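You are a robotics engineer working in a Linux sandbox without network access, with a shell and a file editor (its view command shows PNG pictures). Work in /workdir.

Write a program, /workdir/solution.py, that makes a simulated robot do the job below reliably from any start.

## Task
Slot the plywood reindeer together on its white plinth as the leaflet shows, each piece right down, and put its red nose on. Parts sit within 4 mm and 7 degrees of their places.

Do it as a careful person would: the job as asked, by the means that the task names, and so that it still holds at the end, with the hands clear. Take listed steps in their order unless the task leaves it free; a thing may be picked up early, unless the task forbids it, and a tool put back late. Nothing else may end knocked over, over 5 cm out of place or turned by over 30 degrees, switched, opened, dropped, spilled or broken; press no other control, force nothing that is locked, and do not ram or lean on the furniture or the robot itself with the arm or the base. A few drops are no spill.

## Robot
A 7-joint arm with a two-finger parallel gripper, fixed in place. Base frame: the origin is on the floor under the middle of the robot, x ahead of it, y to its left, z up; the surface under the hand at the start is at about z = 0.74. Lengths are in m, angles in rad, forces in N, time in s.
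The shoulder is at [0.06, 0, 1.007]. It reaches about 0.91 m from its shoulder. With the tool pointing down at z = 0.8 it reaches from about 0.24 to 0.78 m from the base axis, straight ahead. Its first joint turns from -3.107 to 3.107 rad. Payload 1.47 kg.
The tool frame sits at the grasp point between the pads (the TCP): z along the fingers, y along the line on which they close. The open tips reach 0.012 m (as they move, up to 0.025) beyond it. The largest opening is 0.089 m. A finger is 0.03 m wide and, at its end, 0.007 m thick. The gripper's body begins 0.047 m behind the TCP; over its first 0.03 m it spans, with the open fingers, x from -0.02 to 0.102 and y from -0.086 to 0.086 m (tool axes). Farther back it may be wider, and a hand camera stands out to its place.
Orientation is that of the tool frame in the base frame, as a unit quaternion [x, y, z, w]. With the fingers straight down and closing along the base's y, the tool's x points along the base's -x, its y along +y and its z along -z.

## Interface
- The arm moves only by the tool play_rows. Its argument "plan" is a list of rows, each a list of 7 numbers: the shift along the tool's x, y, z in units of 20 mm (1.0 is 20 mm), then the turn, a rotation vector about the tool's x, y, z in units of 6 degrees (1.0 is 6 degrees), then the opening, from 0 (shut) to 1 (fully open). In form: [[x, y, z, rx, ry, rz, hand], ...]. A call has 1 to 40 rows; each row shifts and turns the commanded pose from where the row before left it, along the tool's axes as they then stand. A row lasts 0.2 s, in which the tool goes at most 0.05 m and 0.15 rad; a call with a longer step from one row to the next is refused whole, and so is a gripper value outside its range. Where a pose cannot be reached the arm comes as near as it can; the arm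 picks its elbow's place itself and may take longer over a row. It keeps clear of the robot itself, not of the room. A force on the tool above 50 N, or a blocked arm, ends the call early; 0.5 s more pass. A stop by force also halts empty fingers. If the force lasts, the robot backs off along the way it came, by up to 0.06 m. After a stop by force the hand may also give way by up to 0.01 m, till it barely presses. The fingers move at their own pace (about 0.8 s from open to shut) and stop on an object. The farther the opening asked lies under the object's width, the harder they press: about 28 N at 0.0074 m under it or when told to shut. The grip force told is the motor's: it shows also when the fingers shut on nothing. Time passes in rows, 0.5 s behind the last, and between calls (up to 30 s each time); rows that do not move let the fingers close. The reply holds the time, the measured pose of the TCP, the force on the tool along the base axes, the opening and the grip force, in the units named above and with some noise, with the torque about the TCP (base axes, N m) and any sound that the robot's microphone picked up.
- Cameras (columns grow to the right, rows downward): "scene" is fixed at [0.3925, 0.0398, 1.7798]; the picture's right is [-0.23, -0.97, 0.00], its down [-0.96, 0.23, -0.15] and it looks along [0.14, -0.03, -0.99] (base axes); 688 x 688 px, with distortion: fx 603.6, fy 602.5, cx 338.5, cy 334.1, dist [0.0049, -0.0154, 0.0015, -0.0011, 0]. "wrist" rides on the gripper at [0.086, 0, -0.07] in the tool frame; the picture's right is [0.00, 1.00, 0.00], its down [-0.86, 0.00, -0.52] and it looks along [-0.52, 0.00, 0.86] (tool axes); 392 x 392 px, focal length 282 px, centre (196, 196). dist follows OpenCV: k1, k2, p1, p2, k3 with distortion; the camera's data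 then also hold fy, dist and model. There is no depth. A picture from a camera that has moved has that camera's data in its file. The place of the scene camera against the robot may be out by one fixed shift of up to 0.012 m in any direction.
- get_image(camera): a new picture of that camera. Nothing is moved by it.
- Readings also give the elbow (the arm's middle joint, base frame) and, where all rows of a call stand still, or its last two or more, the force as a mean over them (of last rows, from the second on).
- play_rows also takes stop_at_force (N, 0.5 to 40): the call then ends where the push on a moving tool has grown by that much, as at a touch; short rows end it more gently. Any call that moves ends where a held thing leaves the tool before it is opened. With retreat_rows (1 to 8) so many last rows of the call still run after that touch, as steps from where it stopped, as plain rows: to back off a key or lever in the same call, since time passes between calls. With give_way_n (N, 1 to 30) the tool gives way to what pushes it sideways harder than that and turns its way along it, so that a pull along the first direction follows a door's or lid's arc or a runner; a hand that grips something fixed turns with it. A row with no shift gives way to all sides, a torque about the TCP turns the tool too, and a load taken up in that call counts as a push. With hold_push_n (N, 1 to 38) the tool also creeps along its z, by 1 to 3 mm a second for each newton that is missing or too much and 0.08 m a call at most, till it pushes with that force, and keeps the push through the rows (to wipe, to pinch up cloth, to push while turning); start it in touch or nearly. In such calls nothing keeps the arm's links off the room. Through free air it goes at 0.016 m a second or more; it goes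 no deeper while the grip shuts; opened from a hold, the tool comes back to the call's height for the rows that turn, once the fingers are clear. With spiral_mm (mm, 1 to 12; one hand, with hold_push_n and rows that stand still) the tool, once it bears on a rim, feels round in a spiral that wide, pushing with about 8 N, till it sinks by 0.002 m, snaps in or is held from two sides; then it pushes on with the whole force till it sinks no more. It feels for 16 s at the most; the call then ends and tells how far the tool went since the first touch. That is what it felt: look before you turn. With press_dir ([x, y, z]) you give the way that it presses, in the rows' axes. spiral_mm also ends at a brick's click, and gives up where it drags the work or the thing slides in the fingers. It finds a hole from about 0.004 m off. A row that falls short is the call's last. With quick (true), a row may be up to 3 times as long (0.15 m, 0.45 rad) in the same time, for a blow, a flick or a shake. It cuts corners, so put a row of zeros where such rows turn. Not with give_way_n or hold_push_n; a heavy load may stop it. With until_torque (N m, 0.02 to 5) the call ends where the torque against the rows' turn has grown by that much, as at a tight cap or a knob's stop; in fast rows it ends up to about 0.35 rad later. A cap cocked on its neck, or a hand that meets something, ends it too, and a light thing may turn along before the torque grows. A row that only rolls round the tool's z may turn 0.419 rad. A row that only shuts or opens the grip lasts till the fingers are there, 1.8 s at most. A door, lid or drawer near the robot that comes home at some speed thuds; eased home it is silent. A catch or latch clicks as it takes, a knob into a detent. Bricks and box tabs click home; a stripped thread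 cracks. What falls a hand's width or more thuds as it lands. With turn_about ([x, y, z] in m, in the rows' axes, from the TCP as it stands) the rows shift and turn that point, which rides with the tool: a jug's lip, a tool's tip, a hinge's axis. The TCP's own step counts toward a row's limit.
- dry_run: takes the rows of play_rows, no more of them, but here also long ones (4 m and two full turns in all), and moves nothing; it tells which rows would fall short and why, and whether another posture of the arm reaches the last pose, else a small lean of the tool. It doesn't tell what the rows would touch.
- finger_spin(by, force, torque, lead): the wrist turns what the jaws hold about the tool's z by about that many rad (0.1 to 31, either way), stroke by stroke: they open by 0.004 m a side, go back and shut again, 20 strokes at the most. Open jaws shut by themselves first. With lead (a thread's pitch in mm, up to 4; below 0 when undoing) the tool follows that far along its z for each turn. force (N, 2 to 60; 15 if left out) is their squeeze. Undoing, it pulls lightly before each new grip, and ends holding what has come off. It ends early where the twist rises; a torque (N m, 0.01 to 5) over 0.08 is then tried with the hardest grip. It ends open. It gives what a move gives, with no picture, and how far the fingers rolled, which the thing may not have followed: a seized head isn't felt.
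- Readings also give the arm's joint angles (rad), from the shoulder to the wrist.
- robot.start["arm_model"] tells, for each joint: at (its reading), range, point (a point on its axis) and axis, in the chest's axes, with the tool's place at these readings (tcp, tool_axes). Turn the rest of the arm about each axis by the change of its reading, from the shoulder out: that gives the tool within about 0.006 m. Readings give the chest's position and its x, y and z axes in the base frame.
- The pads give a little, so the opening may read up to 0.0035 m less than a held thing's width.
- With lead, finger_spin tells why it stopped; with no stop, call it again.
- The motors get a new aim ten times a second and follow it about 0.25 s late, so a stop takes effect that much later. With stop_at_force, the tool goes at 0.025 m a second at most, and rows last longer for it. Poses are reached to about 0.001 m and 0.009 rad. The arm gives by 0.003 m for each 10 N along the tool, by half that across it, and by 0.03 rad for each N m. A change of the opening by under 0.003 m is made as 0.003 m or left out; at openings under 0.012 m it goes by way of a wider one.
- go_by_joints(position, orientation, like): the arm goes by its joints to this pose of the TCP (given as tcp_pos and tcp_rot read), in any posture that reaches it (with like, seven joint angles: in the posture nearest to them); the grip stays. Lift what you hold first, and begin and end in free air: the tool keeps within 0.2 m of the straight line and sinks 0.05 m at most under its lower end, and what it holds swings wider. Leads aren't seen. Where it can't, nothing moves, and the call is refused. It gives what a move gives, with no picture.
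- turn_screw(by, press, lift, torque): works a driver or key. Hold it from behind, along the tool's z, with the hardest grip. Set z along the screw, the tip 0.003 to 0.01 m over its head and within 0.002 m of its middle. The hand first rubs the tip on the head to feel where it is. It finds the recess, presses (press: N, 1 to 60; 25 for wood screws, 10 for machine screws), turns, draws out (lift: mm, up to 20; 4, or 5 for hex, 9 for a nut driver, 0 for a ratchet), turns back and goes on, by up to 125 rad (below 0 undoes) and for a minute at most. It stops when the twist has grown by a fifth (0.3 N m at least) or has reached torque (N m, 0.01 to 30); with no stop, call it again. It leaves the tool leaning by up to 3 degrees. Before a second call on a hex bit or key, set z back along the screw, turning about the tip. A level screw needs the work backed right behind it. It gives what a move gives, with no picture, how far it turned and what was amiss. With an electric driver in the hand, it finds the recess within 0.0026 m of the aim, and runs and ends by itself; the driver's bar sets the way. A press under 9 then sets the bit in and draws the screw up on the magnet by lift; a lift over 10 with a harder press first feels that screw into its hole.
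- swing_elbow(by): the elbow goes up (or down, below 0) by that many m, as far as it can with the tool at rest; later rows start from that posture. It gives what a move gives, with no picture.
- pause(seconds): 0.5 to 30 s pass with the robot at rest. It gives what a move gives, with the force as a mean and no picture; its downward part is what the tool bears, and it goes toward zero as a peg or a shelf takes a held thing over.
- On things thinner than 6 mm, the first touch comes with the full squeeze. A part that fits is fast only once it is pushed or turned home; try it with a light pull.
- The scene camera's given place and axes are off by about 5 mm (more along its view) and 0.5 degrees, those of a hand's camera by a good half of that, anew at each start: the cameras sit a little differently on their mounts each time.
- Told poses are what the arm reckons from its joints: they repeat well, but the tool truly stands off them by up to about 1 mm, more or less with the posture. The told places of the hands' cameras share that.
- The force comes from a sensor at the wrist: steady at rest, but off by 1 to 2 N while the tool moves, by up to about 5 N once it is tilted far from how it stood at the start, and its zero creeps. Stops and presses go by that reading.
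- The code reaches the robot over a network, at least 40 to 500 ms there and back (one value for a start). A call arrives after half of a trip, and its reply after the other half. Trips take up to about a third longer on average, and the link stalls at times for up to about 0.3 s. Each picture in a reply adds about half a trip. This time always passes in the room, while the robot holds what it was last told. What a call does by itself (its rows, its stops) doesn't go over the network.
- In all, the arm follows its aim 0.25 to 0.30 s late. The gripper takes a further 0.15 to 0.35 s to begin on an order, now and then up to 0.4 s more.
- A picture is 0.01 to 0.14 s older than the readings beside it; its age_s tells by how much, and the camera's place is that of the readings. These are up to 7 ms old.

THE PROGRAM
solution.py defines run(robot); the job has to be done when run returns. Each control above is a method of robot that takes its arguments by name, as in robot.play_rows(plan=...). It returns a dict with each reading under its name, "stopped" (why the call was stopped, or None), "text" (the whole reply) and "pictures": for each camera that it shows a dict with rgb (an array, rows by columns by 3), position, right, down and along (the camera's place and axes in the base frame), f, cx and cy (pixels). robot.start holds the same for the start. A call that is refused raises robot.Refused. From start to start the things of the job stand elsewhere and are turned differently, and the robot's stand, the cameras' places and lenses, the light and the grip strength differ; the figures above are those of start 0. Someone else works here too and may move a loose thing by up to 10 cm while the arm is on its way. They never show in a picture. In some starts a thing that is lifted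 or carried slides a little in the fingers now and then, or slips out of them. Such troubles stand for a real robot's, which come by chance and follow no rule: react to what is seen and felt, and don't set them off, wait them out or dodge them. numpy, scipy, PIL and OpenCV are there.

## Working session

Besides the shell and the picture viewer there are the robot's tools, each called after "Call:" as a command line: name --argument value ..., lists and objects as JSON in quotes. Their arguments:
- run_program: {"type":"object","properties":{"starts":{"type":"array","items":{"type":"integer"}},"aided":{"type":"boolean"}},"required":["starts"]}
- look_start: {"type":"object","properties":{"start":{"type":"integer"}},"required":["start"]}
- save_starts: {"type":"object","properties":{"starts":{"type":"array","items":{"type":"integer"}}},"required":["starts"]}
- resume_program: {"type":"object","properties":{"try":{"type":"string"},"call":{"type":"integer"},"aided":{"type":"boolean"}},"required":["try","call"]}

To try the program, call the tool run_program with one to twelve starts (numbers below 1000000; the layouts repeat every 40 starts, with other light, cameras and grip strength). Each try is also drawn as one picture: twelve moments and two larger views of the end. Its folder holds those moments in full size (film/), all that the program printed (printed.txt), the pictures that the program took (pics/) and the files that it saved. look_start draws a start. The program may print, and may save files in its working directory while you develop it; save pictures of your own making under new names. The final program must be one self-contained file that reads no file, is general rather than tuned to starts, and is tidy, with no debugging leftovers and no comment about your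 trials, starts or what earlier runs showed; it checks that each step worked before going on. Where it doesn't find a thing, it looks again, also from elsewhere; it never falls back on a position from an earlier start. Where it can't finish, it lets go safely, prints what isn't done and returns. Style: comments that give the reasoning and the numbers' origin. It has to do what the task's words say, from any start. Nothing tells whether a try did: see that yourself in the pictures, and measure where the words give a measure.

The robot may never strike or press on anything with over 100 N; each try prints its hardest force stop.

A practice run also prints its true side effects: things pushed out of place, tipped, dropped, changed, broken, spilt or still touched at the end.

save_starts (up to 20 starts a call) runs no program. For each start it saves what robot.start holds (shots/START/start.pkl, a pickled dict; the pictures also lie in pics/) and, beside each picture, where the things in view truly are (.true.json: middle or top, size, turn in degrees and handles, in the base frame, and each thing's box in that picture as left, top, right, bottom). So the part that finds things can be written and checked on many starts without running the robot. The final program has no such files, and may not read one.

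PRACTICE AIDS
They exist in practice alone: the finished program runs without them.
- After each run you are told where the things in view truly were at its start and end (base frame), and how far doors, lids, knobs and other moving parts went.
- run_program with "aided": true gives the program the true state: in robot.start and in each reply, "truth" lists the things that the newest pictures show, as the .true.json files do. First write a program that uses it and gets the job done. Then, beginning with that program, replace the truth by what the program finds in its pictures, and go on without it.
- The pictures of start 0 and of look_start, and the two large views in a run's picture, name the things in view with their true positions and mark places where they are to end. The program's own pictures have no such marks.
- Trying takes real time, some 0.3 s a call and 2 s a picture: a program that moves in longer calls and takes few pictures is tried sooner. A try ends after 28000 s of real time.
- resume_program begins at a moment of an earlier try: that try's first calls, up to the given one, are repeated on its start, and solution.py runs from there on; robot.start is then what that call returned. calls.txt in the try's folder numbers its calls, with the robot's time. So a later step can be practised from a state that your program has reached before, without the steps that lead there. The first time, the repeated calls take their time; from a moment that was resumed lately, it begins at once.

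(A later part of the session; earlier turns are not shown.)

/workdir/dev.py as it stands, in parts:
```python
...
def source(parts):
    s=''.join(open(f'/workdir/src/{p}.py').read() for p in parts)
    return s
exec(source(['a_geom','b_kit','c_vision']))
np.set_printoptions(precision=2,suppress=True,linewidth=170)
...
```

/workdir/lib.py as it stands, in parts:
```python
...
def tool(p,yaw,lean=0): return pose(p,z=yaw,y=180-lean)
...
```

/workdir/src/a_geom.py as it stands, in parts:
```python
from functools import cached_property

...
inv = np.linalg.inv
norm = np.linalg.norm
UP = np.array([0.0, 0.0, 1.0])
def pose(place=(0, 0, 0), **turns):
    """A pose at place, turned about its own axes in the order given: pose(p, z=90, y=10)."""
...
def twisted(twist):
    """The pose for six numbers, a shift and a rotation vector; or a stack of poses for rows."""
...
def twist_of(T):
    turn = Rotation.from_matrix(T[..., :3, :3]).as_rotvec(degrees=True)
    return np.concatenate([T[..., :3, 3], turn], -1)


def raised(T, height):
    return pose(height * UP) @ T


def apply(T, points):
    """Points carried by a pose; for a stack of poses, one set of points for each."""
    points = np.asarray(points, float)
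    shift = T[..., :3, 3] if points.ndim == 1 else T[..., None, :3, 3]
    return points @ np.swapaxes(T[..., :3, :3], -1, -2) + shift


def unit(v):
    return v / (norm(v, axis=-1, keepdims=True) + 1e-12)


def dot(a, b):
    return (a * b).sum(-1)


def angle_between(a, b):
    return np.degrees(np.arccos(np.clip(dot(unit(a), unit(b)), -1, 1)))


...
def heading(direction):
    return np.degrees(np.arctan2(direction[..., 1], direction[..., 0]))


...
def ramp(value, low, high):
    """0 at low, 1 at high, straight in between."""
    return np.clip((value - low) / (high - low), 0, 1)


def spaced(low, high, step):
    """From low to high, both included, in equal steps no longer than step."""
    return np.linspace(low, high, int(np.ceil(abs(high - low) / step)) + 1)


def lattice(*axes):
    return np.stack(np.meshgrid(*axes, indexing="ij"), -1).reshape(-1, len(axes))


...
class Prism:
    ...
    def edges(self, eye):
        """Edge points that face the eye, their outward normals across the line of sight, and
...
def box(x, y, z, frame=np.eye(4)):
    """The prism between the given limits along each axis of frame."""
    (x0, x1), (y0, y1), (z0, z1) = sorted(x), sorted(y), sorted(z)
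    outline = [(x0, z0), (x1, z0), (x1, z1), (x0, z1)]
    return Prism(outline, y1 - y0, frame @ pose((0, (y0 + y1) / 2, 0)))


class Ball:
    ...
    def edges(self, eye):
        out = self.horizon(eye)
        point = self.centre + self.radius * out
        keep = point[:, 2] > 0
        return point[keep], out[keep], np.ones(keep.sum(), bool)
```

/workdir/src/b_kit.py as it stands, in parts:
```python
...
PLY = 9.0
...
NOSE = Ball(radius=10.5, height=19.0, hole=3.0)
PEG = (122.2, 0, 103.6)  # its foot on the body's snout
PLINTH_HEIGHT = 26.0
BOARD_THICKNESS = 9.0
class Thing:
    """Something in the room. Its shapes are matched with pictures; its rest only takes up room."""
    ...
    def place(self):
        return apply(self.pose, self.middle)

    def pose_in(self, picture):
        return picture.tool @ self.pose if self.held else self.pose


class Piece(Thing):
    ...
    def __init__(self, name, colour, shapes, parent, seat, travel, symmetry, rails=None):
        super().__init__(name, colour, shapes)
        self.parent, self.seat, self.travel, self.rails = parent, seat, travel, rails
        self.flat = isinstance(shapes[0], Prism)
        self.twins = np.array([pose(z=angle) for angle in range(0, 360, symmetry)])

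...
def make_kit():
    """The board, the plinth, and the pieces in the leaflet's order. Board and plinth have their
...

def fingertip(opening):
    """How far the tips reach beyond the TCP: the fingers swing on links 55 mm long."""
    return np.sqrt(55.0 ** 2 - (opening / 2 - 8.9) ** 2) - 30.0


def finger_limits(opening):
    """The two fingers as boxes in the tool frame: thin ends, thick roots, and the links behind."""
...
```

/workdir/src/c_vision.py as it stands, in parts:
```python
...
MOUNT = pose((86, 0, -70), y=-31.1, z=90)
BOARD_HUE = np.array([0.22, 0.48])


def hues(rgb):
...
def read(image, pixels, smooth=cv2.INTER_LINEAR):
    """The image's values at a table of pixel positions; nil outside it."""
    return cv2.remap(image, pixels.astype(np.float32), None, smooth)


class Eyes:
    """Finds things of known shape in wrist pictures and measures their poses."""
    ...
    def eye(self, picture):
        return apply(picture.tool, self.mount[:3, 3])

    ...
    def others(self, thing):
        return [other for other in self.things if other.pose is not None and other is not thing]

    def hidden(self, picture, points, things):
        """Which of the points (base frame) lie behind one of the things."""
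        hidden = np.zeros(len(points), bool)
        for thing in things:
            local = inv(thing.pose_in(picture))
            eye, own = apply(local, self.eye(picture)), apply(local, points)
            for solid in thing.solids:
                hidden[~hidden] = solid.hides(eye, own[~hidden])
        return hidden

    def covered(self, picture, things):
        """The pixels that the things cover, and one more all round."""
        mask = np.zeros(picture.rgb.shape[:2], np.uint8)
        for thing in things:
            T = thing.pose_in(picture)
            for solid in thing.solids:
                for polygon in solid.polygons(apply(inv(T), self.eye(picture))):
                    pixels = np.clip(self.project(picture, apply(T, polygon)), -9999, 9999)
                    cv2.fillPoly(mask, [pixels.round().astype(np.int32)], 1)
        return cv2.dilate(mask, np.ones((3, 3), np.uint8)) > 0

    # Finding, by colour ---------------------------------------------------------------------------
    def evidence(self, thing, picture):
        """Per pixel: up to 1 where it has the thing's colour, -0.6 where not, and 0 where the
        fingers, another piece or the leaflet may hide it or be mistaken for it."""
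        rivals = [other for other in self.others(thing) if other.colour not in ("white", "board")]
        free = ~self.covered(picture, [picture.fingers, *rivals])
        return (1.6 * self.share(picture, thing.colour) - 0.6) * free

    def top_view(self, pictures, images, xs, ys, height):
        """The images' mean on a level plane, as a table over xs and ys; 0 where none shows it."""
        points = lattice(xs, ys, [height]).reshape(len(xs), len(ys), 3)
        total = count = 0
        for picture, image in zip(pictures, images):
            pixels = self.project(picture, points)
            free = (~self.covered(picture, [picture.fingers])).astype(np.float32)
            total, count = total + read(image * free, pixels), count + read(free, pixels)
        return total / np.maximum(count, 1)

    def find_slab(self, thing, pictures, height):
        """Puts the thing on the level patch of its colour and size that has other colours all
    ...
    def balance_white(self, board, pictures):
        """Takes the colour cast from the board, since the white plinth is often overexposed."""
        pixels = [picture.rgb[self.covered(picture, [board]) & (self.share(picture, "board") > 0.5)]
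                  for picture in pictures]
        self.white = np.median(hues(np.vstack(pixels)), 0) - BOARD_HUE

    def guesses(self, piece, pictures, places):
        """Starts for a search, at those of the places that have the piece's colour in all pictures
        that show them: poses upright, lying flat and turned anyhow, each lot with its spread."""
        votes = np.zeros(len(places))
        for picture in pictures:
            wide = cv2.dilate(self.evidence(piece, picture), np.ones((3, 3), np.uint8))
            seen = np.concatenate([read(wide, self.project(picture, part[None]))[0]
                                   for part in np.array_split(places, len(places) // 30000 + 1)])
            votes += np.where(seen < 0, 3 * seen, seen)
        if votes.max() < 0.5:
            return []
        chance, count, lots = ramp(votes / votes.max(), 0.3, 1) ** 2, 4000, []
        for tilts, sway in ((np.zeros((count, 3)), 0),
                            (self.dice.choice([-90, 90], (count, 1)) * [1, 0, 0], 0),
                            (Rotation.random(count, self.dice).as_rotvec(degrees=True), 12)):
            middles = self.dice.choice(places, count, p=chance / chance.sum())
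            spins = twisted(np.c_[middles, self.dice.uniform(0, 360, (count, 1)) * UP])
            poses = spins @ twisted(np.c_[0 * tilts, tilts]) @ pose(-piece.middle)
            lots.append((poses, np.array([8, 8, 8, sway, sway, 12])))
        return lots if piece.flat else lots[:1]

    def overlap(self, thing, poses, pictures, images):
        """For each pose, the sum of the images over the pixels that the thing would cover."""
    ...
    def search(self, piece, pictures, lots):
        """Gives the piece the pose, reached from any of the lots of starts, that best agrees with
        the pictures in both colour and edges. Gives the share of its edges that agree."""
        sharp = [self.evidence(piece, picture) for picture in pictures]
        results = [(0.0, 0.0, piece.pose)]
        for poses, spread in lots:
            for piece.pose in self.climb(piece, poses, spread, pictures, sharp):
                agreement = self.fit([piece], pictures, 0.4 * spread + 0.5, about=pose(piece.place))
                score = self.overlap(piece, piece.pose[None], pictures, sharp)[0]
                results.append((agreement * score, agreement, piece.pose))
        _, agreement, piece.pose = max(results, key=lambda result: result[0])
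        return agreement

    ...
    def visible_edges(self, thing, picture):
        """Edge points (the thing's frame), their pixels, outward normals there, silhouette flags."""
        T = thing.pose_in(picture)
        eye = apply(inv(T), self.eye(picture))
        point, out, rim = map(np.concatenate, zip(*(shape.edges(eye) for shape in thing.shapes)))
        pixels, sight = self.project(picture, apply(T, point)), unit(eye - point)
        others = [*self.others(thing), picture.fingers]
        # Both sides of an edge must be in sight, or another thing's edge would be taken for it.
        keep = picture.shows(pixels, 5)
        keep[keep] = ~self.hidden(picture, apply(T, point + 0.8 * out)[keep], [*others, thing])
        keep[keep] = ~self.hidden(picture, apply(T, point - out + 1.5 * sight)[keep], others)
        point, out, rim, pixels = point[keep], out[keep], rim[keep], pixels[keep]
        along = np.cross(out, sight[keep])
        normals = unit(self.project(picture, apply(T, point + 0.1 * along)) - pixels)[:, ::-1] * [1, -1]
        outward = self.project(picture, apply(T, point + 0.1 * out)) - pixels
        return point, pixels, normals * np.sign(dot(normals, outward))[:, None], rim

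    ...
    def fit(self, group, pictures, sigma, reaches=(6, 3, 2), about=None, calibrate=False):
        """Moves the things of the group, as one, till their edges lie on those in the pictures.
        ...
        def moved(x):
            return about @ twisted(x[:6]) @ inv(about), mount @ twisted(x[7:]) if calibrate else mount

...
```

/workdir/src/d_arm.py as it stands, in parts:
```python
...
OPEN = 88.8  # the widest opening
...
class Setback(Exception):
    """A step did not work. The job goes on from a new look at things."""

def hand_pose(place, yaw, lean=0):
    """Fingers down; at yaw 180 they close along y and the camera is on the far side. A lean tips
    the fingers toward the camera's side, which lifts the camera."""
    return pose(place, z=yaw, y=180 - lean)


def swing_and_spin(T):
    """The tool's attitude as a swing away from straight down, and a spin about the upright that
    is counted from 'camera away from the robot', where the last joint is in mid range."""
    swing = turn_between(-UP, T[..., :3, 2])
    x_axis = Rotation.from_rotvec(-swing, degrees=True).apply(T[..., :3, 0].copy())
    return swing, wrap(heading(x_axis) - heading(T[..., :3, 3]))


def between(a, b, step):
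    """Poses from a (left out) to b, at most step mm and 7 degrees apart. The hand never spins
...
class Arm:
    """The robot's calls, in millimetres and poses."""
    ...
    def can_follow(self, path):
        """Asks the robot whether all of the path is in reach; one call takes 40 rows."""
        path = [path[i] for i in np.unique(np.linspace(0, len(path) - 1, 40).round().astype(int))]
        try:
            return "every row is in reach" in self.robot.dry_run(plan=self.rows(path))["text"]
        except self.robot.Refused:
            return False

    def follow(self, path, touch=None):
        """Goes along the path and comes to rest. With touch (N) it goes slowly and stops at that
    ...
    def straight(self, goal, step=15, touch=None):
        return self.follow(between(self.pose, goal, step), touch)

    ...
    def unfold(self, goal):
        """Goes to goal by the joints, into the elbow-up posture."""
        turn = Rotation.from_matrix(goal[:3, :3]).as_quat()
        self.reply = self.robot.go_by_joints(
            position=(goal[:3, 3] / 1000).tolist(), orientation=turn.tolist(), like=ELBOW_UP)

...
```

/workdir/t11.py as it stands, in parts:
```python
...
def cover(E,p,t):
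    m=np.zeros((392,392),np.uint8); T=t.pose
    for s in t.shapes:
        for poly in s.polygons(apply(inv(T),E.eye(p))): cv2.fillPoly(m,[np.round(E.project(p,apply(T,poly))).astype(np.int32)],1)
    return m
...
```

View /workdir/m.png

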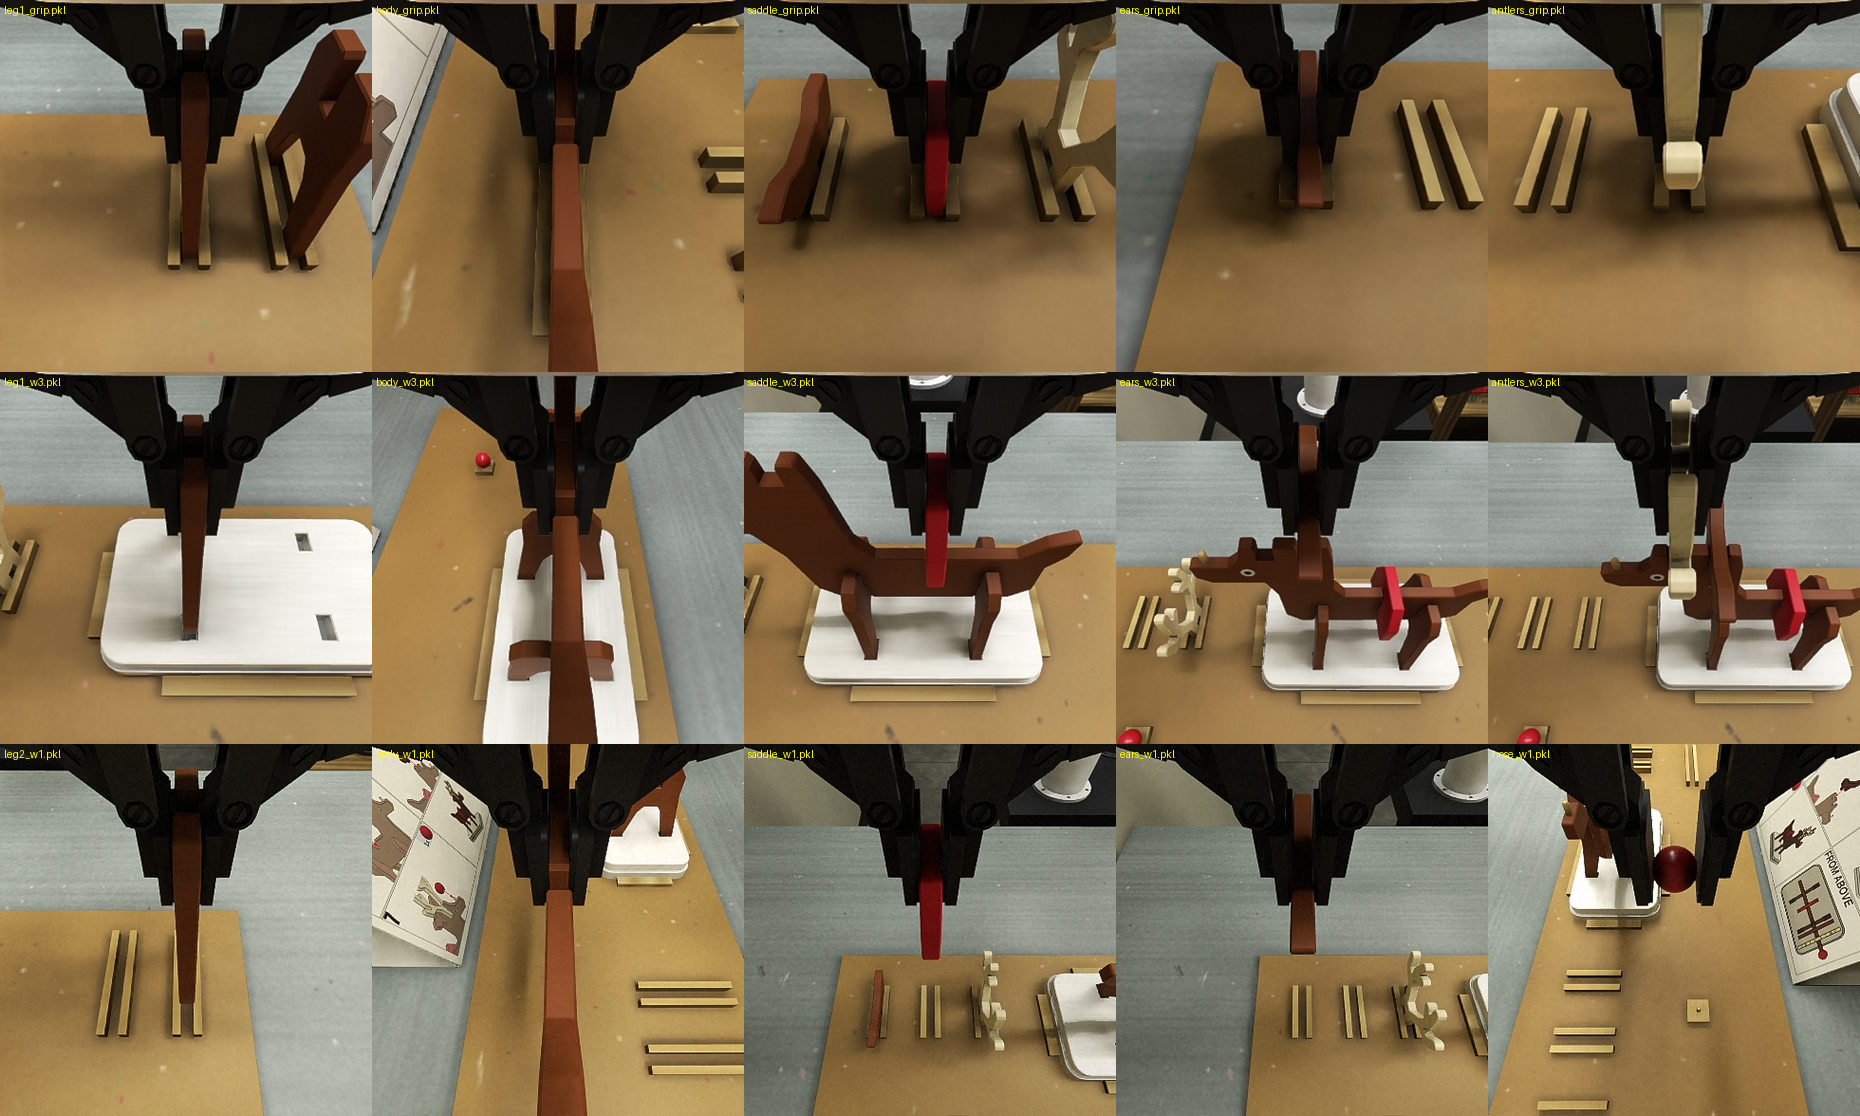

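```bash
cd /workdir && python3 - <<'E'
s=open('/workdir/src/d_arm.py').read()
s=s.replace('''    """Fingers down; at yaw 180 they close along y and the camera is on the far side. A lean tips
    the fingers toward the camera's side, which lifts the camera."""
    return pose(place, z=yaw, y=180 - lean)
''','''    """Fingers down; at yaw 180 they close along y and the camera is on the far side. A lean tips
    the hand toward the camera's side, which lowers the camera."""
    return pose(place, z=yaw, y=180 - lean)


def view_pose(target, distance, yaw, pitch):
    """The tool's pose when the camera looks at target, pitch degrees off straight down."""
    camera = pose(target, z=yaw, y=180 - pitch) @ pose((0, 0, -distance), z=90)
    return camera @ inv(MOUNT)
''')
open('/workdir/src/d_arm.py','w').write(s)

s=open('/workdir/src/c_vision.py').read()
s=s.replace('''        """The pixels that the things cover, and one more all round."""''','''        """The pixels that the things cover."""''')
s=s.replace("        return cv2.dilate(mask, np.ones((3, 3), np.uint8)) > 0\n","        return mask\n")
s=s.replace('''        free = ~self.covered(picture, [picture.fingers, *rivals])
        return (1.6 * self.share(picture, thing.colour) - 0.6) * free
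''','''        free = 1 - cv2.dilate(self.covered(picture, [picture.fingers, *rivals]), SQUARE)
        # Where two colours meet, a line of mixed pixels may have the thing's colour: drop it.
        share = cv2.morphologyEx(self.share(picture, thing.colour), cv2.MORPH_OPEN, SQUARE)
        return (1.6 * share - 0.6) * free
''')
s=s.replace("free = (~self.covered(picture, [picture.fingers])).astype(np.float32)","free = 1 - self.covered(picture, [picture.fingers]).astype(np.float32)")
s=s.replace("picture.rgb[self.covered(picture, [board]) & (self.share(picture, \"board\") > 0.5)]","picture.rgb[self.covered(picture, [board]) * self.share(picture, \"board\") > 0.5]")
s=s.replace("cv2.dilate(self.evidence(piece, picture), np.ones((3, 3), np.uint8))","cv2.dilate(self.evidence(piece, picture), SQUARE)")
s=s.replace("BOARD_HUE = np.array([0.22, 0.48])\n","BOARD_HUE = np.array([0.22, 0.48])\nSQUARE = np.ones((3, 3), np.uint8)\n")
s=s.replace('''                score = self.overlap(piece, piece.pose[None], pictures, sharp)[0]
''','''                score = sum((image * self.covered(picture, [piece])).sum()
                            for picture, image in zip(pictures, sharp))
''')
open('/workdir/src/c_vision.py','w').write(s)

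s=open('/workdir/src/b_kit.py').read()
s=s.replace('''PEG = (122.2''','''
# Where a piece is taken by its faces: (x, z) of the fingertips, the best place first. Deep grips
# hold best; the flanks of saddle and ears let the fingers pass beside the body.
FACE_HOLDS = {
    "legs": [(0, 45), (0, 62), (-20, 75), (20, 75), (-30, 20), (30, 20)],
    "body": [(10, 15), (10, 31), (60, 80), (-45, 30), (60, 30), (105, 90)],
    "saddle": [(-23, 12), (23, 12), (0, 26)],
    "ears": [(-23, 11.5), (23, 11.5), (0, 12)],
    "antlers": [(0, 19), (-25, 45), (25, 45)]}
# Where a piece that lies flat is taken by two opposite edges: (x, z) midway between them, the
# direction from one to the other in degrees off x, and the width there.
EDGE_HOLDS = {
    "legs": [(0, 81, 0, 59.5), (-30.5, 28, -15, 17), (30.5, 28, 15, 17), (0, 76, 90, 53)],
    "body": [(72, 117, 0, 58), (14, 28.5, 90, 56), (-28, 28.5, 90, 56), (119, 93, 90, 21)],
    "saddle": [(0, 13, 0, 57.4), (0, 23, 90, 45.4)],
    "ears": [(0, 2, 0, 36), (0, 12.5, 90, 25), (-36, 22, 90, 19), (36, 22, 90, 19)],
    "antlers": [(0, 13, 0, 31.6), (0, 82, 0, 63), (-48, 63, 25, 11), (48, 63, -25, 11)]}
PEG = (122.2''')
s=s.replace('''        self.flat = isinstance''','''        self.kind = name.split()[-1]
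        self.flat = isinstance''')
s=s.replace('''def fingertip(''','''def make_leaflet():
    """Not the leaflet itself but all the room it may take, in the board's frame: it stands behind
    the board, up to 90 mm off its middle, is 420 mm wide and leans back by 35 degrees."""
    sheet = box((-310, 310), (0, 4), (0, 330), pose((0, 150, -BOARD_THICKNESS), x=-35))
    return Thing("leaflet", None, [], [sheet], grain=8.0)


def make_racks(board, plinth, pieces):
    """What is glued to the board, in its frame: bars round the plinth, and two rails beside each
    piece or a block under the nose, taken from where the pieces stand at first."""
    floor = inv(board.pose) @ raised(plinth.pose, -PLINTH_HEIGHT)
    parts = []
    for side in (-1, 1):
        parts.append(box((-62, 62), (60.5 * side, 72 * side), (0, 8), floor))
        parts.append(box((105.5 * side, 117 * side), (-36, 36), (0, 8), floor))
    for piece in pieces:
        if piece.pose is None or angle_between(piece.pose[:3, 2], UP) > 10:
            continue
        T = inv(board.pose) @ piece.pose
        floor = pose((*T[:2, 3], 0), z=heading(T[:3, 0]) * piece.flat)
        if piece.flat:
            *length, height = piece.rails
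            parts += [box(length, (5 * side, 12 * side), (0, height), floor) for side in (-1, 1)]
        else:
            parts += [box((-12, 12), (-12, 12), (0, 8), floor), box((-2, 2), (-2, 2), (8, 18), floor)]
    return Thing("racks", "board", [], parts)


def fingertip(''')
open('/workdir/src/b_kit.py','w').write(s)
E
cat > src/e_plan.py <<'E'


# --------------------------------------------------------------------------------------------------
# Planning: where the hand has room, how to take a piece, and where to put it
# --------------------------------------------------------------------------------------------------

# The hand behind the fingers, as boxes in the tool frame (measured in scene pictures): palm, body,
# a block opposite the camera, the camera, its bracket, and the wrist.
HAND = np.array([((-24, 24), (-50, 50), (-90, -47)), ((-37, 37), (-50, 50), (-160, -90)),
                 ((-58, -30), (-20, 20), (-135, -85)), ((72, 117), (-17, 17), (-105, -68)),
                 ((37, 90), (-6, 6), (-140, -85)), ((-48, 48), (-48, 48), (-290, -160))])
GAP = 9.0  # how much wider than a piece the fingers open
STANDOFF = 40.0  # the straight way to and from a grip
LIFT = 25.0  # the straight way up from where a piece lies; rails and pegs are 12 mm high at most
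HOVER = 10.0  # how far over the mouth of its slot a piece is measured and aimed

Grip = namedtuple("Grip", "pose width cost")  # the tool's pose in the piece's frame
Transfer = namedtuple("Transfer", "grip target seats")  # target: the piece's pose at the end


def hand_limits(opening, margin, sweep=0.0):
    """Lower and upper corners of the hand's boxes, grown by margin (those behind the fingers are
    less well known and get 3 mm more), and drawn out backward by sweep."""
    limits = np.vstack([finger_limits(opening), HAND + [-3, 3]]) + [-margin, margin]
    return limits[..., 0] - [0, 0, sweep], limits[..., 1]


def any_inside(points, low, high):
    near = points[((points > low.min(0)) & (points < high.max(0))).all(1)][:, None]
    return ((near > low) & (near < high)).all(2).any()


def pinch(width, lean, depth):
    """The tool's pose for a pinch at the origin of a frame whose z points down and whose y is the
    closing line. The pads' lowest corner is depth under the origin, and the strip of the pads that
    is level with the origin is centred on it."""
    pad = apply(pose(y=-lean), lattice(np.linspace(-15, 15, 31), [0], np.linspace(-25, 0, 26)))
    down = depth - pad[:, 2].max()
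    middle = pad[abs(pad[:, 2] + down) < 3, 0].mean()
    return pose((-middle, 0, down), y=-lean) @ pose((0, 0, -fingertip(width)))


# Near the table the hand can lean 60 degrees with the camera on top, and 30 with it underneath.
LEANS = (0, -15, 15, -22, 22, -30, 30, -45, -60)


def plate_grips(piece):
    """Grips by the faces, from any side; and by the edges, which can turn a lying piece upright."""
    grips = []
    for rank, (x, z) in enumerate(FACE_HOLDS[piece.kind]):
        for turn, yaw in lattice(np.arange(-180, 180, 15), (0, 180)):
            # Turned about a point of the pads, 10 mm behind the tips.
            T = pose((x, 0, z + 10), y=turn) @ hand_pose((0, 0, fingertip(PLY) - 10), yaw)
            grips.append(Grip(T, PLY, 6 * rank))
    for rank, (x, z, direction, width) in enumerate(EDGE_HOLDS[piece.kind]):
        # The tips stop 1.5 or 3 mm short of the far face, which may lie on the table.
        pinches = [(pinch(width, lean, PLY / 2 - short), 8 * short) for lean in LEANS for short in (1.5, 3)]
        for face, flip, shift in lattice((-90, 90), (0, 180), (0, -4, 4, -8, 8)):
            frame = pose((x, 0, z), y=-direction, x=face, z=90 + flip) @ pose((shift, 0, 0))
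            grips += [Grip(frame @ T, width, 40 + 10 * rank + 2 * abs(shift) + cost) for T, cost in pinches]
    return grips


def ball_grips(piece):
    """Grips from all round, but for those that would put a pad on the flat."""
    width, grips = 2 * NOSE.radius, []
    pinches = [(pinch(width, lean, depth), 6 * (7 - depth)) for lean in LEANS for depth in (7, 4.5)]
    for yaw, shift in lattice(np.arange(0, 360, 15), (0, -6, 6)):
        frame = inv(piece.pose) @ hand_pose(piece.place, yaw) @ pose((shift, 0, 0))
        if abs(frame[2, 1]) < 0.65:  # the flat spans 36 degrees round the axis; this keeps 13 off it
            grips += [Grip(frame @ T, width, 3 * abs(shift) + cost) for T, cost in pinches]
    return grips


class Space:
    """The free space among the known things, with one of them left out."""

    def __init__(self, things, board, shoulder, without=None):
        cloud = np.vstack([apply(thing.pose, thing.skin) for thing in things
                           if thing.pose is not None and thing is not without])
        self.cloud = cloud[np.argsort(cloud[:, 2])]
        self.tree = cKDTree(self.cloud, balanced_tree=False, compact_nodes=False)
        self.board, self.shoulder = board.pose, shoulder
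        self.table = board.pose[2, 3] - BOARD_THICKNESS

    def posture(self, T):
        """With the elbow up: the elbow, the wrist joint, how much reach is left, and the wrist's
        bend and roll. From the arm's model: the links are 298 and 351 mm long, the forearm's axis
        is 12.75 degrees off its link, and the wrist joint is 247 behind and 76 beside the TCP."""
        def across(v, axis):
            return unit(v - dot(v, axis)[..., None] * axis)

        z = T[..., :3, 2]
        point = T[..., :3, 3] - 247 * z - self.shoulder
        forearm = unit(unit(point) - 0.5 * UP)
        for _ in range(3):
            wrist = point - 76 * across(forearm, z)
            span = norm(wrist, axis=-1, keepdims=True)
            line, above = unit(wrist), across(UP, unit(wrist))
            angle = np.arccos(np.clip((351 ** 2 + span ** 2 - 298 ** 2) / (2 * 351 * span), -1, 1))
            forearm = np.cos(angle + 0.2225) * line - np.sin(angle + 0.2225) * above
        elbow = wrist + 351 * (np.sin(angle) * above - np.cos(angle) * line)
        roll = angle_between(across(z, forearm), -across(line + above, forearm))
        return elbow + self.shoulder, wrist + self.shoulder, 649 - span[..., 0], angle_between(forearm, z), roll

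    def strain(self, T):
        """How awkward a pose is, in degrees of lean; infinite where the arm should not go. A wrist
        that is nearly straight, or rolled far, would have to spin fast for a small move."""
        _, _, reach, bend, roll = self.posture(T)
        swing, spin = swing_and_spin(T)
        lean = norm(swing, axis=-1)
        cost = (0.6 * lean + 60 * ramp(reach, 45, 8) + 50 * ramp(bend, 32, 10) + 40 * ramp(roll, 80, 125)
                + 0.05 * abs(spin) + 40 * ramp(abs(spin), 120, 160))
        return np.where((reach > 8) & (bend > 10) & (roll < 125) & (abs(spin) < 160) & (lean < 95), cost, np.inf)

    def clear(self, T, opening, margin, sweep=0.0):
        """Whether hand and forearm stay margin away from everything, and within the table's ends,
        which lie 660 mm either side of the board's middle with a wall behind one of them."""
        low, high = hand_limits(opening, margin, sweep)
        corners = apply(T, np.where(lattice(*[(0, 1)] * 3)[:, None], high, low).reshape(-1, 3))
        lowest = corners[:, 2].min()
        if lowest < self.table or abs(apply(inv(self.board), corners)[:, 0]).max() > 640:
            return False
        points = self.cloud[np.searchsorted(self.cloud[:, 2], lowest):]
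        if any_inside(apply(inv(T), points), low, high):
            return False
        # The wrist joint's housing is up to 75 mm thick from its middle, the forearm less.
        elbow, wrist, *_ = self.posture(T)
        gaps, _ = self.tree.query(np.linspace(wrist, elbow, 7)[:5], distance_upper_bound=90)
        return gaps.min() > 75 + margin

    def load_clear(self, points, margin):
        """Whether the points of a carried piece stay margin away from everything."""
        if margin <= 0:
            return True
        gaps, _ = self.tree.query(points, distance_upper_bound=margin)
        return np.isinf(gaps).all() and points[:, 2].min() > self.table + margin

    def within_reach(self, T):
        """The pose, drawn in toward the shoulder as far as is needed."""
        while self.posture(T)[2] < 15:
            T = pose(10 * unit(self.shoulder - T[:3, 3]) * [1, 1, 0]) @ T
        return T

    def route(self, start, goal, opening, load=None):
        """The lowest way, up, across and down, that keeps 12 mm from everything once it is away
        from its ends; None if there is none. load: a held piece's points in the tool frame."""
        def passable(T):
            away = min(norm(T[:3, 3] - start[:3, 3]) - 12, norm(T[:3, 3] - goal[:3, 3]))
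            margin = np.clip(0.4 * away, -3, 12)
            return (self.posture(T)[2] > 3 and self.clear(T, opening, margin)
                    and (load is None or self.load_clear(apply(T, load), margin)))

        step = 35 if load is None else 25
        top = max(start[2, 3], goal[2, 3])
        for height in [None, *np.arange(top, max(top + 1, self.table + 400), 20)]:
            corners = [self.within_reach(raised(T, height - T[2, 3])) for T in (start, goal) if height]
            stops = [start, *corners, goal]
            # Each leg ends with a row at rest, so that the arm does not cut the corner.
            legs = [[*between(a, b, step), b] for a, b in zip(stops, stops[1:]) if not np.allclose(a, b)]
            path = sum(legs, []) or [goal]
            if all(passable(path[i]) for i in np.argsort(np.arange(len(path)) % 4, kind="stable")):
                return path
        return None


class Planner:
    """Lists ways to move one piece nearer to its seat, the best first."""

    def __init__(self, piece, space):
        self.piece, self.space = piece, space
        self.grips = plate_grips(piece) if piece.flat else ball_grips(piece)
        self.seats = piece.parent.pose @ piece.seat @ piece.twins
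        self.fits, self.takes = {}, {}

    def sorted_grips(self, grips, *places):
        """(grip, places) for all picks of one pose from each stack of places, by rising cost."""
        poses, costs = np.array([g.pose for g in grips]), np.array([g.cost for g in grips], float)
        for stack in places:
            strains = self.space.strain((stack[None] @ poses[:, None]).reshape(-1, 4, 4))
            costs = costs[..., None] + strains.reshape(len(grips), *[1] * (costs.ndim - 1), -1)
        for flat in np.argsort(costs, None)[:np.isfinite(costs).sum()]:
            index, *picks = np.unravel_index(flat, costs.shape)
            if self.fits_hand(grips[index]):
                yield grips[index], *(stack[pick] for stack, pick in zip(places, picks))

    def fits_hand(self, grip):
        """Whether the open hand gets round the piece without touching it."""
        if id(grip) not in self.fits:
            points = apply(inv(grip.pose), self.piece.skin)
            self.fits[id(grip)] = not any_inside(points, *hand_limits(grip.width + GAP, 1.0, STANDOFF))
        return self.fits[id(grip)]

    def can_take(self, grip, place):
        """Whether the hand has room to come in, close, and lift the piece from place."""
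        key, T, clear = (id(grip), place.tobytes()), place @ grip.pose, self.space.clear
        if key not in self.takes:
            self.takes[key] = (clear(T, grip.width, 0.6) and clear(T, grip.width + GAP, 0.6, STANDOFF)
                               and clear(raised(T, LIFT), grip.width, 1.0)
                               and self.space.strain(T @ pose((0, 0, -STANDOFF))) < np.inf)
        return self.takes[key]

    def shortfall(self, grip, target, seats):
        """How far over target the hand must let go to have room; None if that is too far. In a
        slot, the piece slides the rest of the way if it is 9 mm in; elsewhere it may drop 8 mm."""
        def has_room(height):
            T = raised(target @ grip.pose, height)
            return clear(T, grip.width, margin) and clear(T, grip.width + GAP, margin, STANDOFF)

        clear, margin = self.space.clear, 1.2 if seats else 0.6
        most, top = (self.piece.travel - 9, self.piece.travel + HOVER) if seats else (8, LIFT)
        above = [raised(target @ grip.pose, height) for height in spaced(most, top, 12)]
        if not (has_room(most) and self.space.strain(above[-1]) < np.inf
                and all(clear(T, grip.width, margin) for T in above)):
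            return None
        return next(height for height in spaced(0, most, 2) if has_room(height))

    def spots(self):
        """Places on the bare table before the board, the nearest first."""
        spots = apply(self.space.board, lattice((-300, -150, 0, 150, 300), [-235], [-BOARD_THICKNESS]))
        return spots[np.argsort(norm(spots - self.piece.place, axis=1))]

    def resting(self, turns, spot):
        """Poses of the piece with these attitudes, resting on the table at spot."""
        poses = turns.copy()
        poses[:, :3, 3] = 0
        poses[:, :3, 3] = spot - apply(poses, self.piece.middle) * [1, 1, 0]
        poses[:, 2, 3] -= apply(poses, self.piece.skin)[..., 2].min(1) - spot[2]
        return poses

    def transfers(self):
        here = self.piece.pose[None]
        # The nose goes onto its peg only from an upright stand, where its axis is known exactly.
        if self.piece.flat or angle_between(here[0, :3, 2], UP) < 10:
            for grip, _, seat in self.sorted_grips(self.grips, here, self.seats):
                if self.can_take(grip, here[0]) and self.shortfall(grip, seat, True) is not None:
                    yield Transfer(grip, seat, True)
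        takes = list(islice((grip for grip, _ in self.sorted_grips(self.grips, here)
                             if self.can_take(grip, here[0])), 150))
        if takes:
            yield from self.ways_to_lay_out(takes) if self.piece.flat else self.ways_to_right(takes)
            yield from self.ways_to_set_down(takes, here[0])

    def ways_to_lay_out(self, takes):
        """A plate is laid flat in the open, turned so that it can go to its seat from there."""
        seating = list(islice((grip for grip, seat in self.sorted_grips(self.grips, self.seats)
                               if grip.width > PLY and self.shortfall(grip, seat, True) is not None), 30))
        turns = np.array([pose(z=yaw, x=face) for yaw in range(0, 360, 15) for face in (-90, 90)])
        rests = np.vstack([self.resting(turns, spot) for spot in self.spots()])
        tried = set()
        for onward, rest in self.sorted_grips(seating, rests) if seating else ():
            if rest.tobytes() not in tried and self.can_take(onward, rest):
                tried.add(rest.tobytes())
                yield from islice(self.ways_to_rest(takes, rest[None]), 2)

    def ways_to_right(self, takes):
        """The nose is set down as near upright as the hand can turn it: within 25 degrees it
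        rights itself, else the next transfer goes on from where it settles."""
        options = []
        for grip, lean in ((grip, lean) for grip in takes for lean in LEANS):
            tilt = angle_between((hand_pose((0, 0, 0), 0, lean) @ inv(grip.pose))[:3, 2], UP)
            options.append((3 * max(tilt, 6) + 0.4 * abs(lean) + grip.cost, grip, lean))
        for _, grip, lean in sorted(options, key=lambda option: option[0])[:60]:
            turns = np.array([hand_pose((0, 0, 0), yaw, lean) @ inv(grip.pose) for yaw in range(0, 360, 30)])
            rests = np.vstack([self.resting(turns, spot) for spot in self.spots()])
            yield from islice(self.ways_to_rest([grip], rests), 1)

    def ways_to_set_down(self, grips, place):
        """The piece is moved into the open as it is, to settle there as it will."""
        turns = np.array([pose(z=yaw) @ place for yaw in range(0, 360, 45)])
        for spot in self.spots():
            yield from self.ways_to_rest(grips[:20], self.resting(turns, spot))

    def ways_to_rest(self, grips, rests):
        for grip, rest in self.sorted_grips(grips, rests):
            points = apply(raised(rest, 12), self.piece.skin)
            if self.shortfall(grip, rest, False) is not None and self.space.load_clear(points, 10):
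                yield Transfer(grip, rest, False)
E
sed -i 's/^from functools import cached_property$/from collections import namedtuple\nfrom functools import cached_property\nfrom itertools import islice/' src/a_geom.py
cat > src/f_job.py <<'E'


# --------------------------------------------------------------------------------------------------
# The job
# --------------------------------------------------------------------------------------------------

TABLE = 740.0  # roughly, as the task gives it; the board's height is measured
SURE = 0.55  # the share of edges that agree is 0.7 to 0.95 for a right pose, under 0.45 for a wrong one
TOUCH = 4.0  # N: twice the force reading's error while the tool moves
# Slots are about 1 mm wider than the ply, so a piece that misses is tried again in steps of 0.7 mm.
RETRIES = 0.7 * np.array([(0, 0), (0, 0), (1, 0), (-1, 0), (0, 1), (0, -1), (2, 0), (-2, 0), (0, 2), (0, -2)])


class GiveUp(Exception):
    """The job cannot be finished."""


class Job:
    def __init__(self, robot):
        self.arm = Arm(robot)
        self.board, self.plinth, self.pieces = make_kit()
        self.eyes = Eyes([self.plinth, *self.pieces])
        self.seated = []

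    def space(self, without=None):
        return Space([self.board, *self.eyes.things], self.board, self.arm.shoulder, without)

    @property
    def held(self):
        return next((piece for piece in self.pieces if piece.held), None)

    def go(self, goal, opening=OPEN):
        """Goes round everything to goal, with the held piece or with the fingers at opening."""
        piece = self.held
        if piece:
            path = self.space(piece).route(self.arm.pose, goal, self.arm.width, apply(piece.pose, piece.skin))
        else:
            path = self.space().route(self.arm.pose, goal, max(opening, self.arm.width))
            if path is None:  # too tight here to open the fingers on the way
                path = self.space().route(self.arm.pose, goal, self.arm.width)
            else:
                self.arm.opening = opening
        if path is None:
            raise Setback("there is no clear way")
        self.arm.follow(path)
        if not piece and self.arm.opening != opening:
            self.arm.grip(opening)

    # Looking --------------------------------------------------------------------------------------

    def survey(self, again):
        """Pictures of the whole work place from 460 mm up. The camera zigzags, since from places
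        in one line a plate can look edge on in all pictures. A second survey is taken from other
        places, and at a slant, to see what the first had hidden."""
        middle = np.array([600.0, 0, TABLE]) if self.board.pose is None else self.board.pose[:3, 3]
        ys = np.linspace(-375, 375, 6) * (1 if self.arm.pose[1, 3] < middle[1] else -1)
        pictures = []
        for index, y in enumerate(ys):
            near = (index + again) % 2
            target = (min(middle[0], 640) - (130 if near else 10), middle[1] + y, TABLE)
            view = view_pose(target, 460, 180 + 30 * np.sign(y) * (again > 0), 15 * near * (again > 0))
            if self.board.pose is None:
                self.arm.straight(view, 40)
            else:
                self.go(self.space().within_reach(view))
            pictures.append(self.arm.picture())
        return pictures

    def look_at(self, thing, count):
        """Pictures from count places that show much of the thing and lie well apart."""
        space, points, areas = self.space(), *thing.patches
        points, areas = apply(thing.pose, points), areas @ thing.pose[:3, :3].T
        distance = 125 + 1.1 * thing.shapes[0].radius
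        views = np.array([view_pose(thing.place, distance + farther, yaw, pitch) for farther in (0, 70)
                          for yaw in range(0, 360, 30) for pitch in (5, 25, 40, 55)])
        strains = space.strain(views)
        usable = [i for i in np.flatnonzero(strains < np.inf) if space.clear(views[i], OPEN, 12)]
        views, eyes = views[usable], apply(views[usable], self.eyes.mount[:3, 3])
        shown = np.array([np.maximum(dot(areas, unit(eye - points)), 0)
                          @ ~self.eyes.hidden(eye, points + 1.5 * unit(areas), self.eyes.others(thing))
                          / norm(eye - thing.place) for eye in eyes])
        worth = np.sqrt(shown / shown.max(initial=1e-9)) - 0.003 * strains[usable]
        pictures = []
        while len(pictures) < count and (worth > 0).any():
            turns = abs(swing_and_spin(views)[1] - swing_and_spin(self.arm.pose)[1])
            best = np.where(worth > 0, worth * (1 - 0.002 * turns), -1).argmax()
            try:
                self.go(views[best])
            except NoWay:
                worth[best] = 0
                continue
            pictures.append(self.arm.picture())
            worth = worth * ramp(angle_between(eyes - thing.place, eyes[best] - thing.place), 10, 60)
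        return pictures

    def places(self, around=None):
        """Where a piece's middle may be: all over the table within reach, or near a given point."""
        table = self.board.pose[2, 3] - BOARD_THICKNESS
        places = lattice(np.arange(220, 900, 7), np.arange(-700, 700, 7), table + np.arange(5, 250, 7))
        x, y, _ = apply(inv(self.board.pose), places).T
        keep = (abs(x) < 650) & ((y < 165) | (abs(x) > 310))
        # Only the reindeer stands higher than the tallest piece.
        keep &= (places[:, 2] < table + 130) | (norm((places - self.plinth.place)[:, :2], axis=1) < 150)
        return places[keep if around is None else keep & (norm(places - around, axis=1) < 130)]

    def find_pieces(self, pictures):
        """Searches for all pieces whose pose is not known: the largest first, since a small one
        would also fit on a large one of its colour."""
        places = self.places()
        for piece in sorted(self.pieces, key=lambda piece: -len(piece.skin)):
            if piece.pose is None:
                lots = self.eyes.guesses(piece, pictures, places)
                if self.eyes.search(piece, pictures, lots) < SURE:
                    piece.pose = None

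    def get_bearings(self):
        """Finds the board, the plinth and the pieces, and calibrates the camera on the plinth."""
        eyes, board, plinth = self.eyes, self.board, self.plinth
        self.arm.unfold(hand_pose((480, 0, TABLE + 360), 180))
        pictures = []
        for again in range(3):
            board.pose = None
            pictures += self.survey(again)
            eyes.find_slab(board, pictures, TABLE + BOARD_THICKNESS)
            eyes.balance_white(board, pictures)
            eyes.find_slab(plinth, pictures, TABLE + BOARD_THICKNESS + PLINTH_HEIGHT)
            if eyes.fit([plinth], pictures, [5, 5, 10, 0.1, 0.1, 2], (8, 4, 2)) > SURE:
                break
        else:
            raise GiveUp("the plinth was not found")
        leaflet = make_leaflet()
        leaflet.pose = board.pose
        eyes.things.append(leaflet)
        self.find_pieces(pictures)
        # The camera sits up to 4 mm off its given place; that shows when the hand turns and leans.
        close = []
        for yaw, pitch in ((90, 40), (135, 8), (180, 35), (225, 8), (270, 40))[::self.sweep_order()]:
            self.go(self.space().within_reach(view_pose(plinth.pose[:3, 3], 215, yaw, pitch)))
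            close.append(self.arm.picture())
        if eyes.fit([plinth], close, [5, 5, 5, 0.1, 0.1, 2], (10, 5, 2, 2), calibrate=True) < SURE:
            raise GiveUp("the plinth could not be measured")
        board.pose[2, 3] = plinth.pose[2, 3] - PLINTH_HEIGHT
        eyes.fit([board], pictures, [5, 5, 0.01, 0.01, 0.01, 2], (8, 4, 2))
        for piece in self.pieces:
            if piece.pose is not None:
                eyes.fit([piece], pictures, [4, 4, 4, 1, 1, 2], about=pose(piece.place))
        racks = make_racks(board, plinth, self.pieces)
        racks.pose = leaflet.pose = board.pose
        eyes.things.append(racks)

    def sweep_order(self):
        return 1 if self.arm.pose[1, 3] < self.plinth.pose[1, 3] else -1

    def measure_reindeer(self, pictures):
        """Fits what is built so far, as one; then the body alone, which has play on the legs."""
        self.eyes.fit([self.plinth, *self.seated], pictures, [1, 1, 0.7, 0.1, 0.1, 0.3], (4, 2))
        for body in (piece for piece in self.seated if piece.kind == "body"):
            self.eyes.fit([body], pictures, [0.7, 0.5, 0.3, 0.5, 0.2, 0.5], (3, 2))

    def measure(self, piece, pictures):
        """Whether the piece is in the pictures, about where it was thought to be."""
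        if norm((piece.place - self.plinth.place)[:2]) < 150:
            self.measure_reindeer(pictures)
        turn = 3 if piece.flat else 0.01
        return self.eyes.fit([piece], pictures, [3, 3, 3, turn, turn, turn], (8, 4, 2), pose(piece.place)) > SURE

    def locate(self, piece):
        """Measures the piece from close by. If it is not there, looks round it, and then all over."""
        surveys = 0
        for _ in range(7):
            if piece.pose is None and surveys < 3:
                self.find_pieces(self.survey(surveys))
                surveys += 1
            if piece.pose is None:
                continue
            pictures, expected = self.look_at(piece, 2), piece.place
            if self.measure(piece, pictures):
                return pictures
            lots = self.eyes.guesses(piece, pictures, self.places(expected))
            if self.eyes.search(piece, pictures, lots) < SURE:
                piece.pose = None
        raise GiveUp(f"the {piece.name} could not be found")

    def is_seated(self, piece):
        """Right down (1.5 mm), and within well under the 4 mm and 7 degrees that the task allows."""
        error = inv(piece.parent.pose @ piece.seat @ piece.twins) @ piece.pose
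        shift = apply(error, piece.middle) - piece.middle
        turn = norm(twist_of(error)[:, 3:], axis=1) * piece.flat
        return ((norm(shift, axis=1) < 3) & (shift[:, 2] < 1.5) & (turn < 5)).any()

    def measure_in_hand(self, piece, picture):
        """A piece may slide down between the pads: finds how far, then fits its edges."""
        down = -picture.tool[2, :3] * [1, 0, 1]
        slides = np.arange(0, 45.0, 0.5)
        poses = twisted(np.outer(slides, [*unit(down), 0, 0, 0])) @ piece.pose
        scores = self.eyes.overlap(piece, poses, [picture], [self.eyes.evidence(piece, picture)])
        results = []
        for piece.pose in (poses[0], poses[scores.argmax()]):
            turn = np.array([0.4, 1.0, 0.4]) * (1 if piece.flat else 0.01)
            agreement = self.eyes.fit([piece], [picture], [0.7, 0.5, 1.0, *turn], about=pose((0, 0, 15)))
            results.append((agreement, piece.pose))
        agreement, piece.pose = max(results, key=lambda result: result[0])
        return agreement

    # Handling -------------------------------------------------------------------------------------

    def choose(self, piece):
        """The best transfer for which there is a clear way that the arm can follow."""
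        space, planner = self.space(), Planner(piece, self.space(piece))
        for transfer in islice(planner.transfers(), 25):
            grip, start = transfer.grip, piece.pose @ transfer.grip.pose
            standoff, lifted = start @ pose((0, 0, -STANDOFF)), raised(start, LIFT)
            end = transfer.target @ grip.pose
            there = space.route(self.arm.pose, standoff, grip.width + GAP)
            onward = there and planner.space.route(lifted, raised(end, self.hover(piece, transfer)),
                                                   grip.width, apply(inv(grip.pose), piece.skin))
            if onward and self.arm.can_follow([*there, start, start, *onward, end]):
                return transfer
        raise Setback("there is no room to take it")

    @staticmethod
    def hover(piece, transfer):
        return piece.travel + HOVER if transfer.seats else LIFT

    def take(self, piece, grip, pictures):
        arm = self.arm
        self.go(piece.pose @ grip.pose @ pose((0, 0, -STANDOFF)), grip.width + GAP)
        # The arm's own error changes with its posture, so the last look is taken from here.
        turn = 0.5 if piece.flat else 0.01
        if self.eyes.fit([piece], [arm.picture()], [0.7, 0.7, 0.4, turn, turn, turn], (4, 2), pose(piece.place)) < 0.35:
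            raise Setback("it is no longer where it was")
        goal = piece.pose @ grip.pose
        arm.straight(goal @ pose((0, 0, -0.6 * STANDOFF)), 8)
        if arm.straight(goal, 5, touch=1.5 * TOUCH):
            raise Setback("the fingers met something on their way in")
        arm.grip(0)
        if abs(arm.width - grip.width) > (2 if grip.width == PLY else 7):
            raise Setback(f"the fingers closed to {arm.width:.0f} mm, not {grip.width:.0f}")
        piece.pose, piece.held = inv(goal) @ piece.pose, True
        arm.straight(raised(arm.pose, LIFT), 8)

    def insert(self, piece, transfer):
        """Lowers the piece into its slot, gently; after a miss it looks and tries again."""
        arm, twin = self.arm, inv(piece.parent.pose @ piece.seat) @ transfer.target
        for offset in RETRIES:
            picture = arm.picture()
            self.measure_in_hand(piece, picture)
            self.measure_reindeer([picture])
            seat = piece.parent.pose @ pose((*offset, 0)) @ piece.seat @ twin
            grip = Grip(inv(piece.pose), arm.width, 0)
            short = Planner(piece, self.space(piece)).shortfall(grip, seat, True)
            if short is None:
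                raise Setback("it has moved too far in the fingers")
            goal = seat @ grip.pose
            arm.straight(raised(goal, piece.travel + 5), 5)
            arm.straight(raised(goal, piece.travel + 3), 2)
            arm.straight(raised(goal, short or -1.5), 3, touch=TOUCH)
            if arm.pose[2, 3] - goal[2, 3] < piece.travel - 6:
                return self.release(piece, seat)
            arm.straight(raised(goal, piece.travel + HOVER), 5)
        raise Setback("it does not go into its slot")

    def set_down(self, piece, transfer):
        arm = self.arm
        self.measure_in_hand(piece, arm.picture())
        goal = transfer.target @ transfer.grip.pose
        short = Planner(piece, self.space(piece)).shortfall(transfer.grip, transfer.target, False) or 0
        arm.straight(raised(goal, short - 0.3), 4, touch=TOUCH)
        self.release(piece, raised(arm.pose @ piece.pose, -short))

    def release(self, piece, place):
        self.arm.grip(self.arm.width + GAP)
        piece.pose, piece.held = place, False
        self.arm.straight(self.arm.pose @ pose((0, 0, -STANDOFF)), 10)

    def transfer(self, piece, pictures):
        transfer = self.choose(piece)
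        self.take(piece, transfer.grip, pictures)
        self.measure_in_hand(piece, self.arm.picture())
        self.go(raised(transfer.target @ inv(piece.pose), self.hover(piece, transfer)))
        (self.insert if transfer.seats else self.set_down)(piece, transfer)

    def free_hand(self):
        """After a setback: sets down what the fingers still hold, and backs off."""
        arm, piece = self.arm, self.held
        if piece and arm.width > 4:
            grip = Grip(inv(piece.pose), arm.width, 0)
            planner = Planner(piece, self.space(piece))
            for transfer in islice(planner.ways_to_set_down([grip], arm.pose @ piece.pose), 5):
                self.go(raised(transfer.target @ grip.pose, LIFT))
                return self.set_down(piece, transfer)
        if piece:
            piece.pose, piece.held = None, False
        elif arm.opening == 0:
            arm.grip(arm.width + GAP)
        arm.straight(arm.pose @ pose((0, 0, -STANDOFF / 2)), 10)

    def assemble(self):
        for piece in self.pieces:
            for _ in range(10):
                try:
                    pictures = self.locate(piece)
                    if self.is_seated(piece):
                        break
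                    self.transfer(piece, pictures)
                except Setback as setback:
                    print(f"{piece.name}: {setback}")
                    self.free_hand()
            else:
                raise GiveUp(f"the {piece.name} could not be put on")
            self.seated.append(piece)
            print(f"{piece.name}: seated")


def run(robot):
    job = Job(robot)
    try:
        job.get_bearings()
        job.assemble()
    except GiveUp as reason:
        print("Not done:", reason)
E
python3 - <<'E'
s=open('/workdir/src/d_arm.py').read()
s=s.replace('''def hand_pose(''','''class NoWay(Setback):
    """No clear way was found; the arm has not moved."""


def hand_pose(''',1)
open('/workdir/src/d_arm.py','w').write(s)
s=open('/workdir/src/f_job.py').read()
s=s.replace('raise Setback("there is no clear way")','raise NoWay("there is no clear way")')
open('/workdir/src/f_job.py','w').write(s)
s=open('/workdir/src/c_vision.py').read()
s=s.replace('''    def hidden(self, picture, points, things):
        """Which of the points (base frame) lie behind one of the things."""
        hidden = np.zeros(len(points), bool)
        for thing in things:
            local = inv(thing.pose_in(picture))
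            eye, own''','''    def hidden(self, tool, points, things):
        """Which of the points (base frame) lie behind one of the things, with the tool at tool."""
        hidden = np.zeros(len(points), bool)
        for thing in things:
            local = inv(thing.pose_at(tool))
            eye, own''').replace("apply(local, self.eye(picture)), apply(local, points)","apply(local @ tool, self.mount[:3, 3]), apply(local, points)")
s=s.replace('thing.pose_in(picture)','thing.pose_at(picture.tool)').replace('self.hidden(picture,','self.hidden(picture.tool,')
open('/workdir/src/c_vision.py','w').write(s)
s=open('/workdir/src/b_kit.py').read()
s=s.replace('''    def pose_in(self, picture):
        return picture.tool @ self.pose if self.held else self.pose''','''    def pose_at(self, tool):
        """Its pose in the base frame when the tool is at the given pose."""
        return tool @ self.pose if self.held else self.pose''')
open('/workdir/src/b_kit.py','w').write(s)
s=open('/workdir/src/f_job.py').read()
s=s.replace("self.eyes.hidden(eye, points","self.eyes.hidden(view, points").replace("for eye in eyes])","for view, eye in zip(views, eyes)])")
open('/workdir/src/f_job.py','w').write(s)
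s=open('/workdir/dev.py').read()
s=s.replace("exec(source(['a_geom','b_kit','c_vision']))","PARTS=['a_geom','b_kit','c_vision','d_arm','e_plan','f_job']\nopen('/workdir/all_.py','w').write(source(PARTS))\nexec(compile(source(PARTS),'/workdir/all_.py','exec'))")
open('/workdir/dev.py','w').write(s)
E
```

```text
(no output)
```

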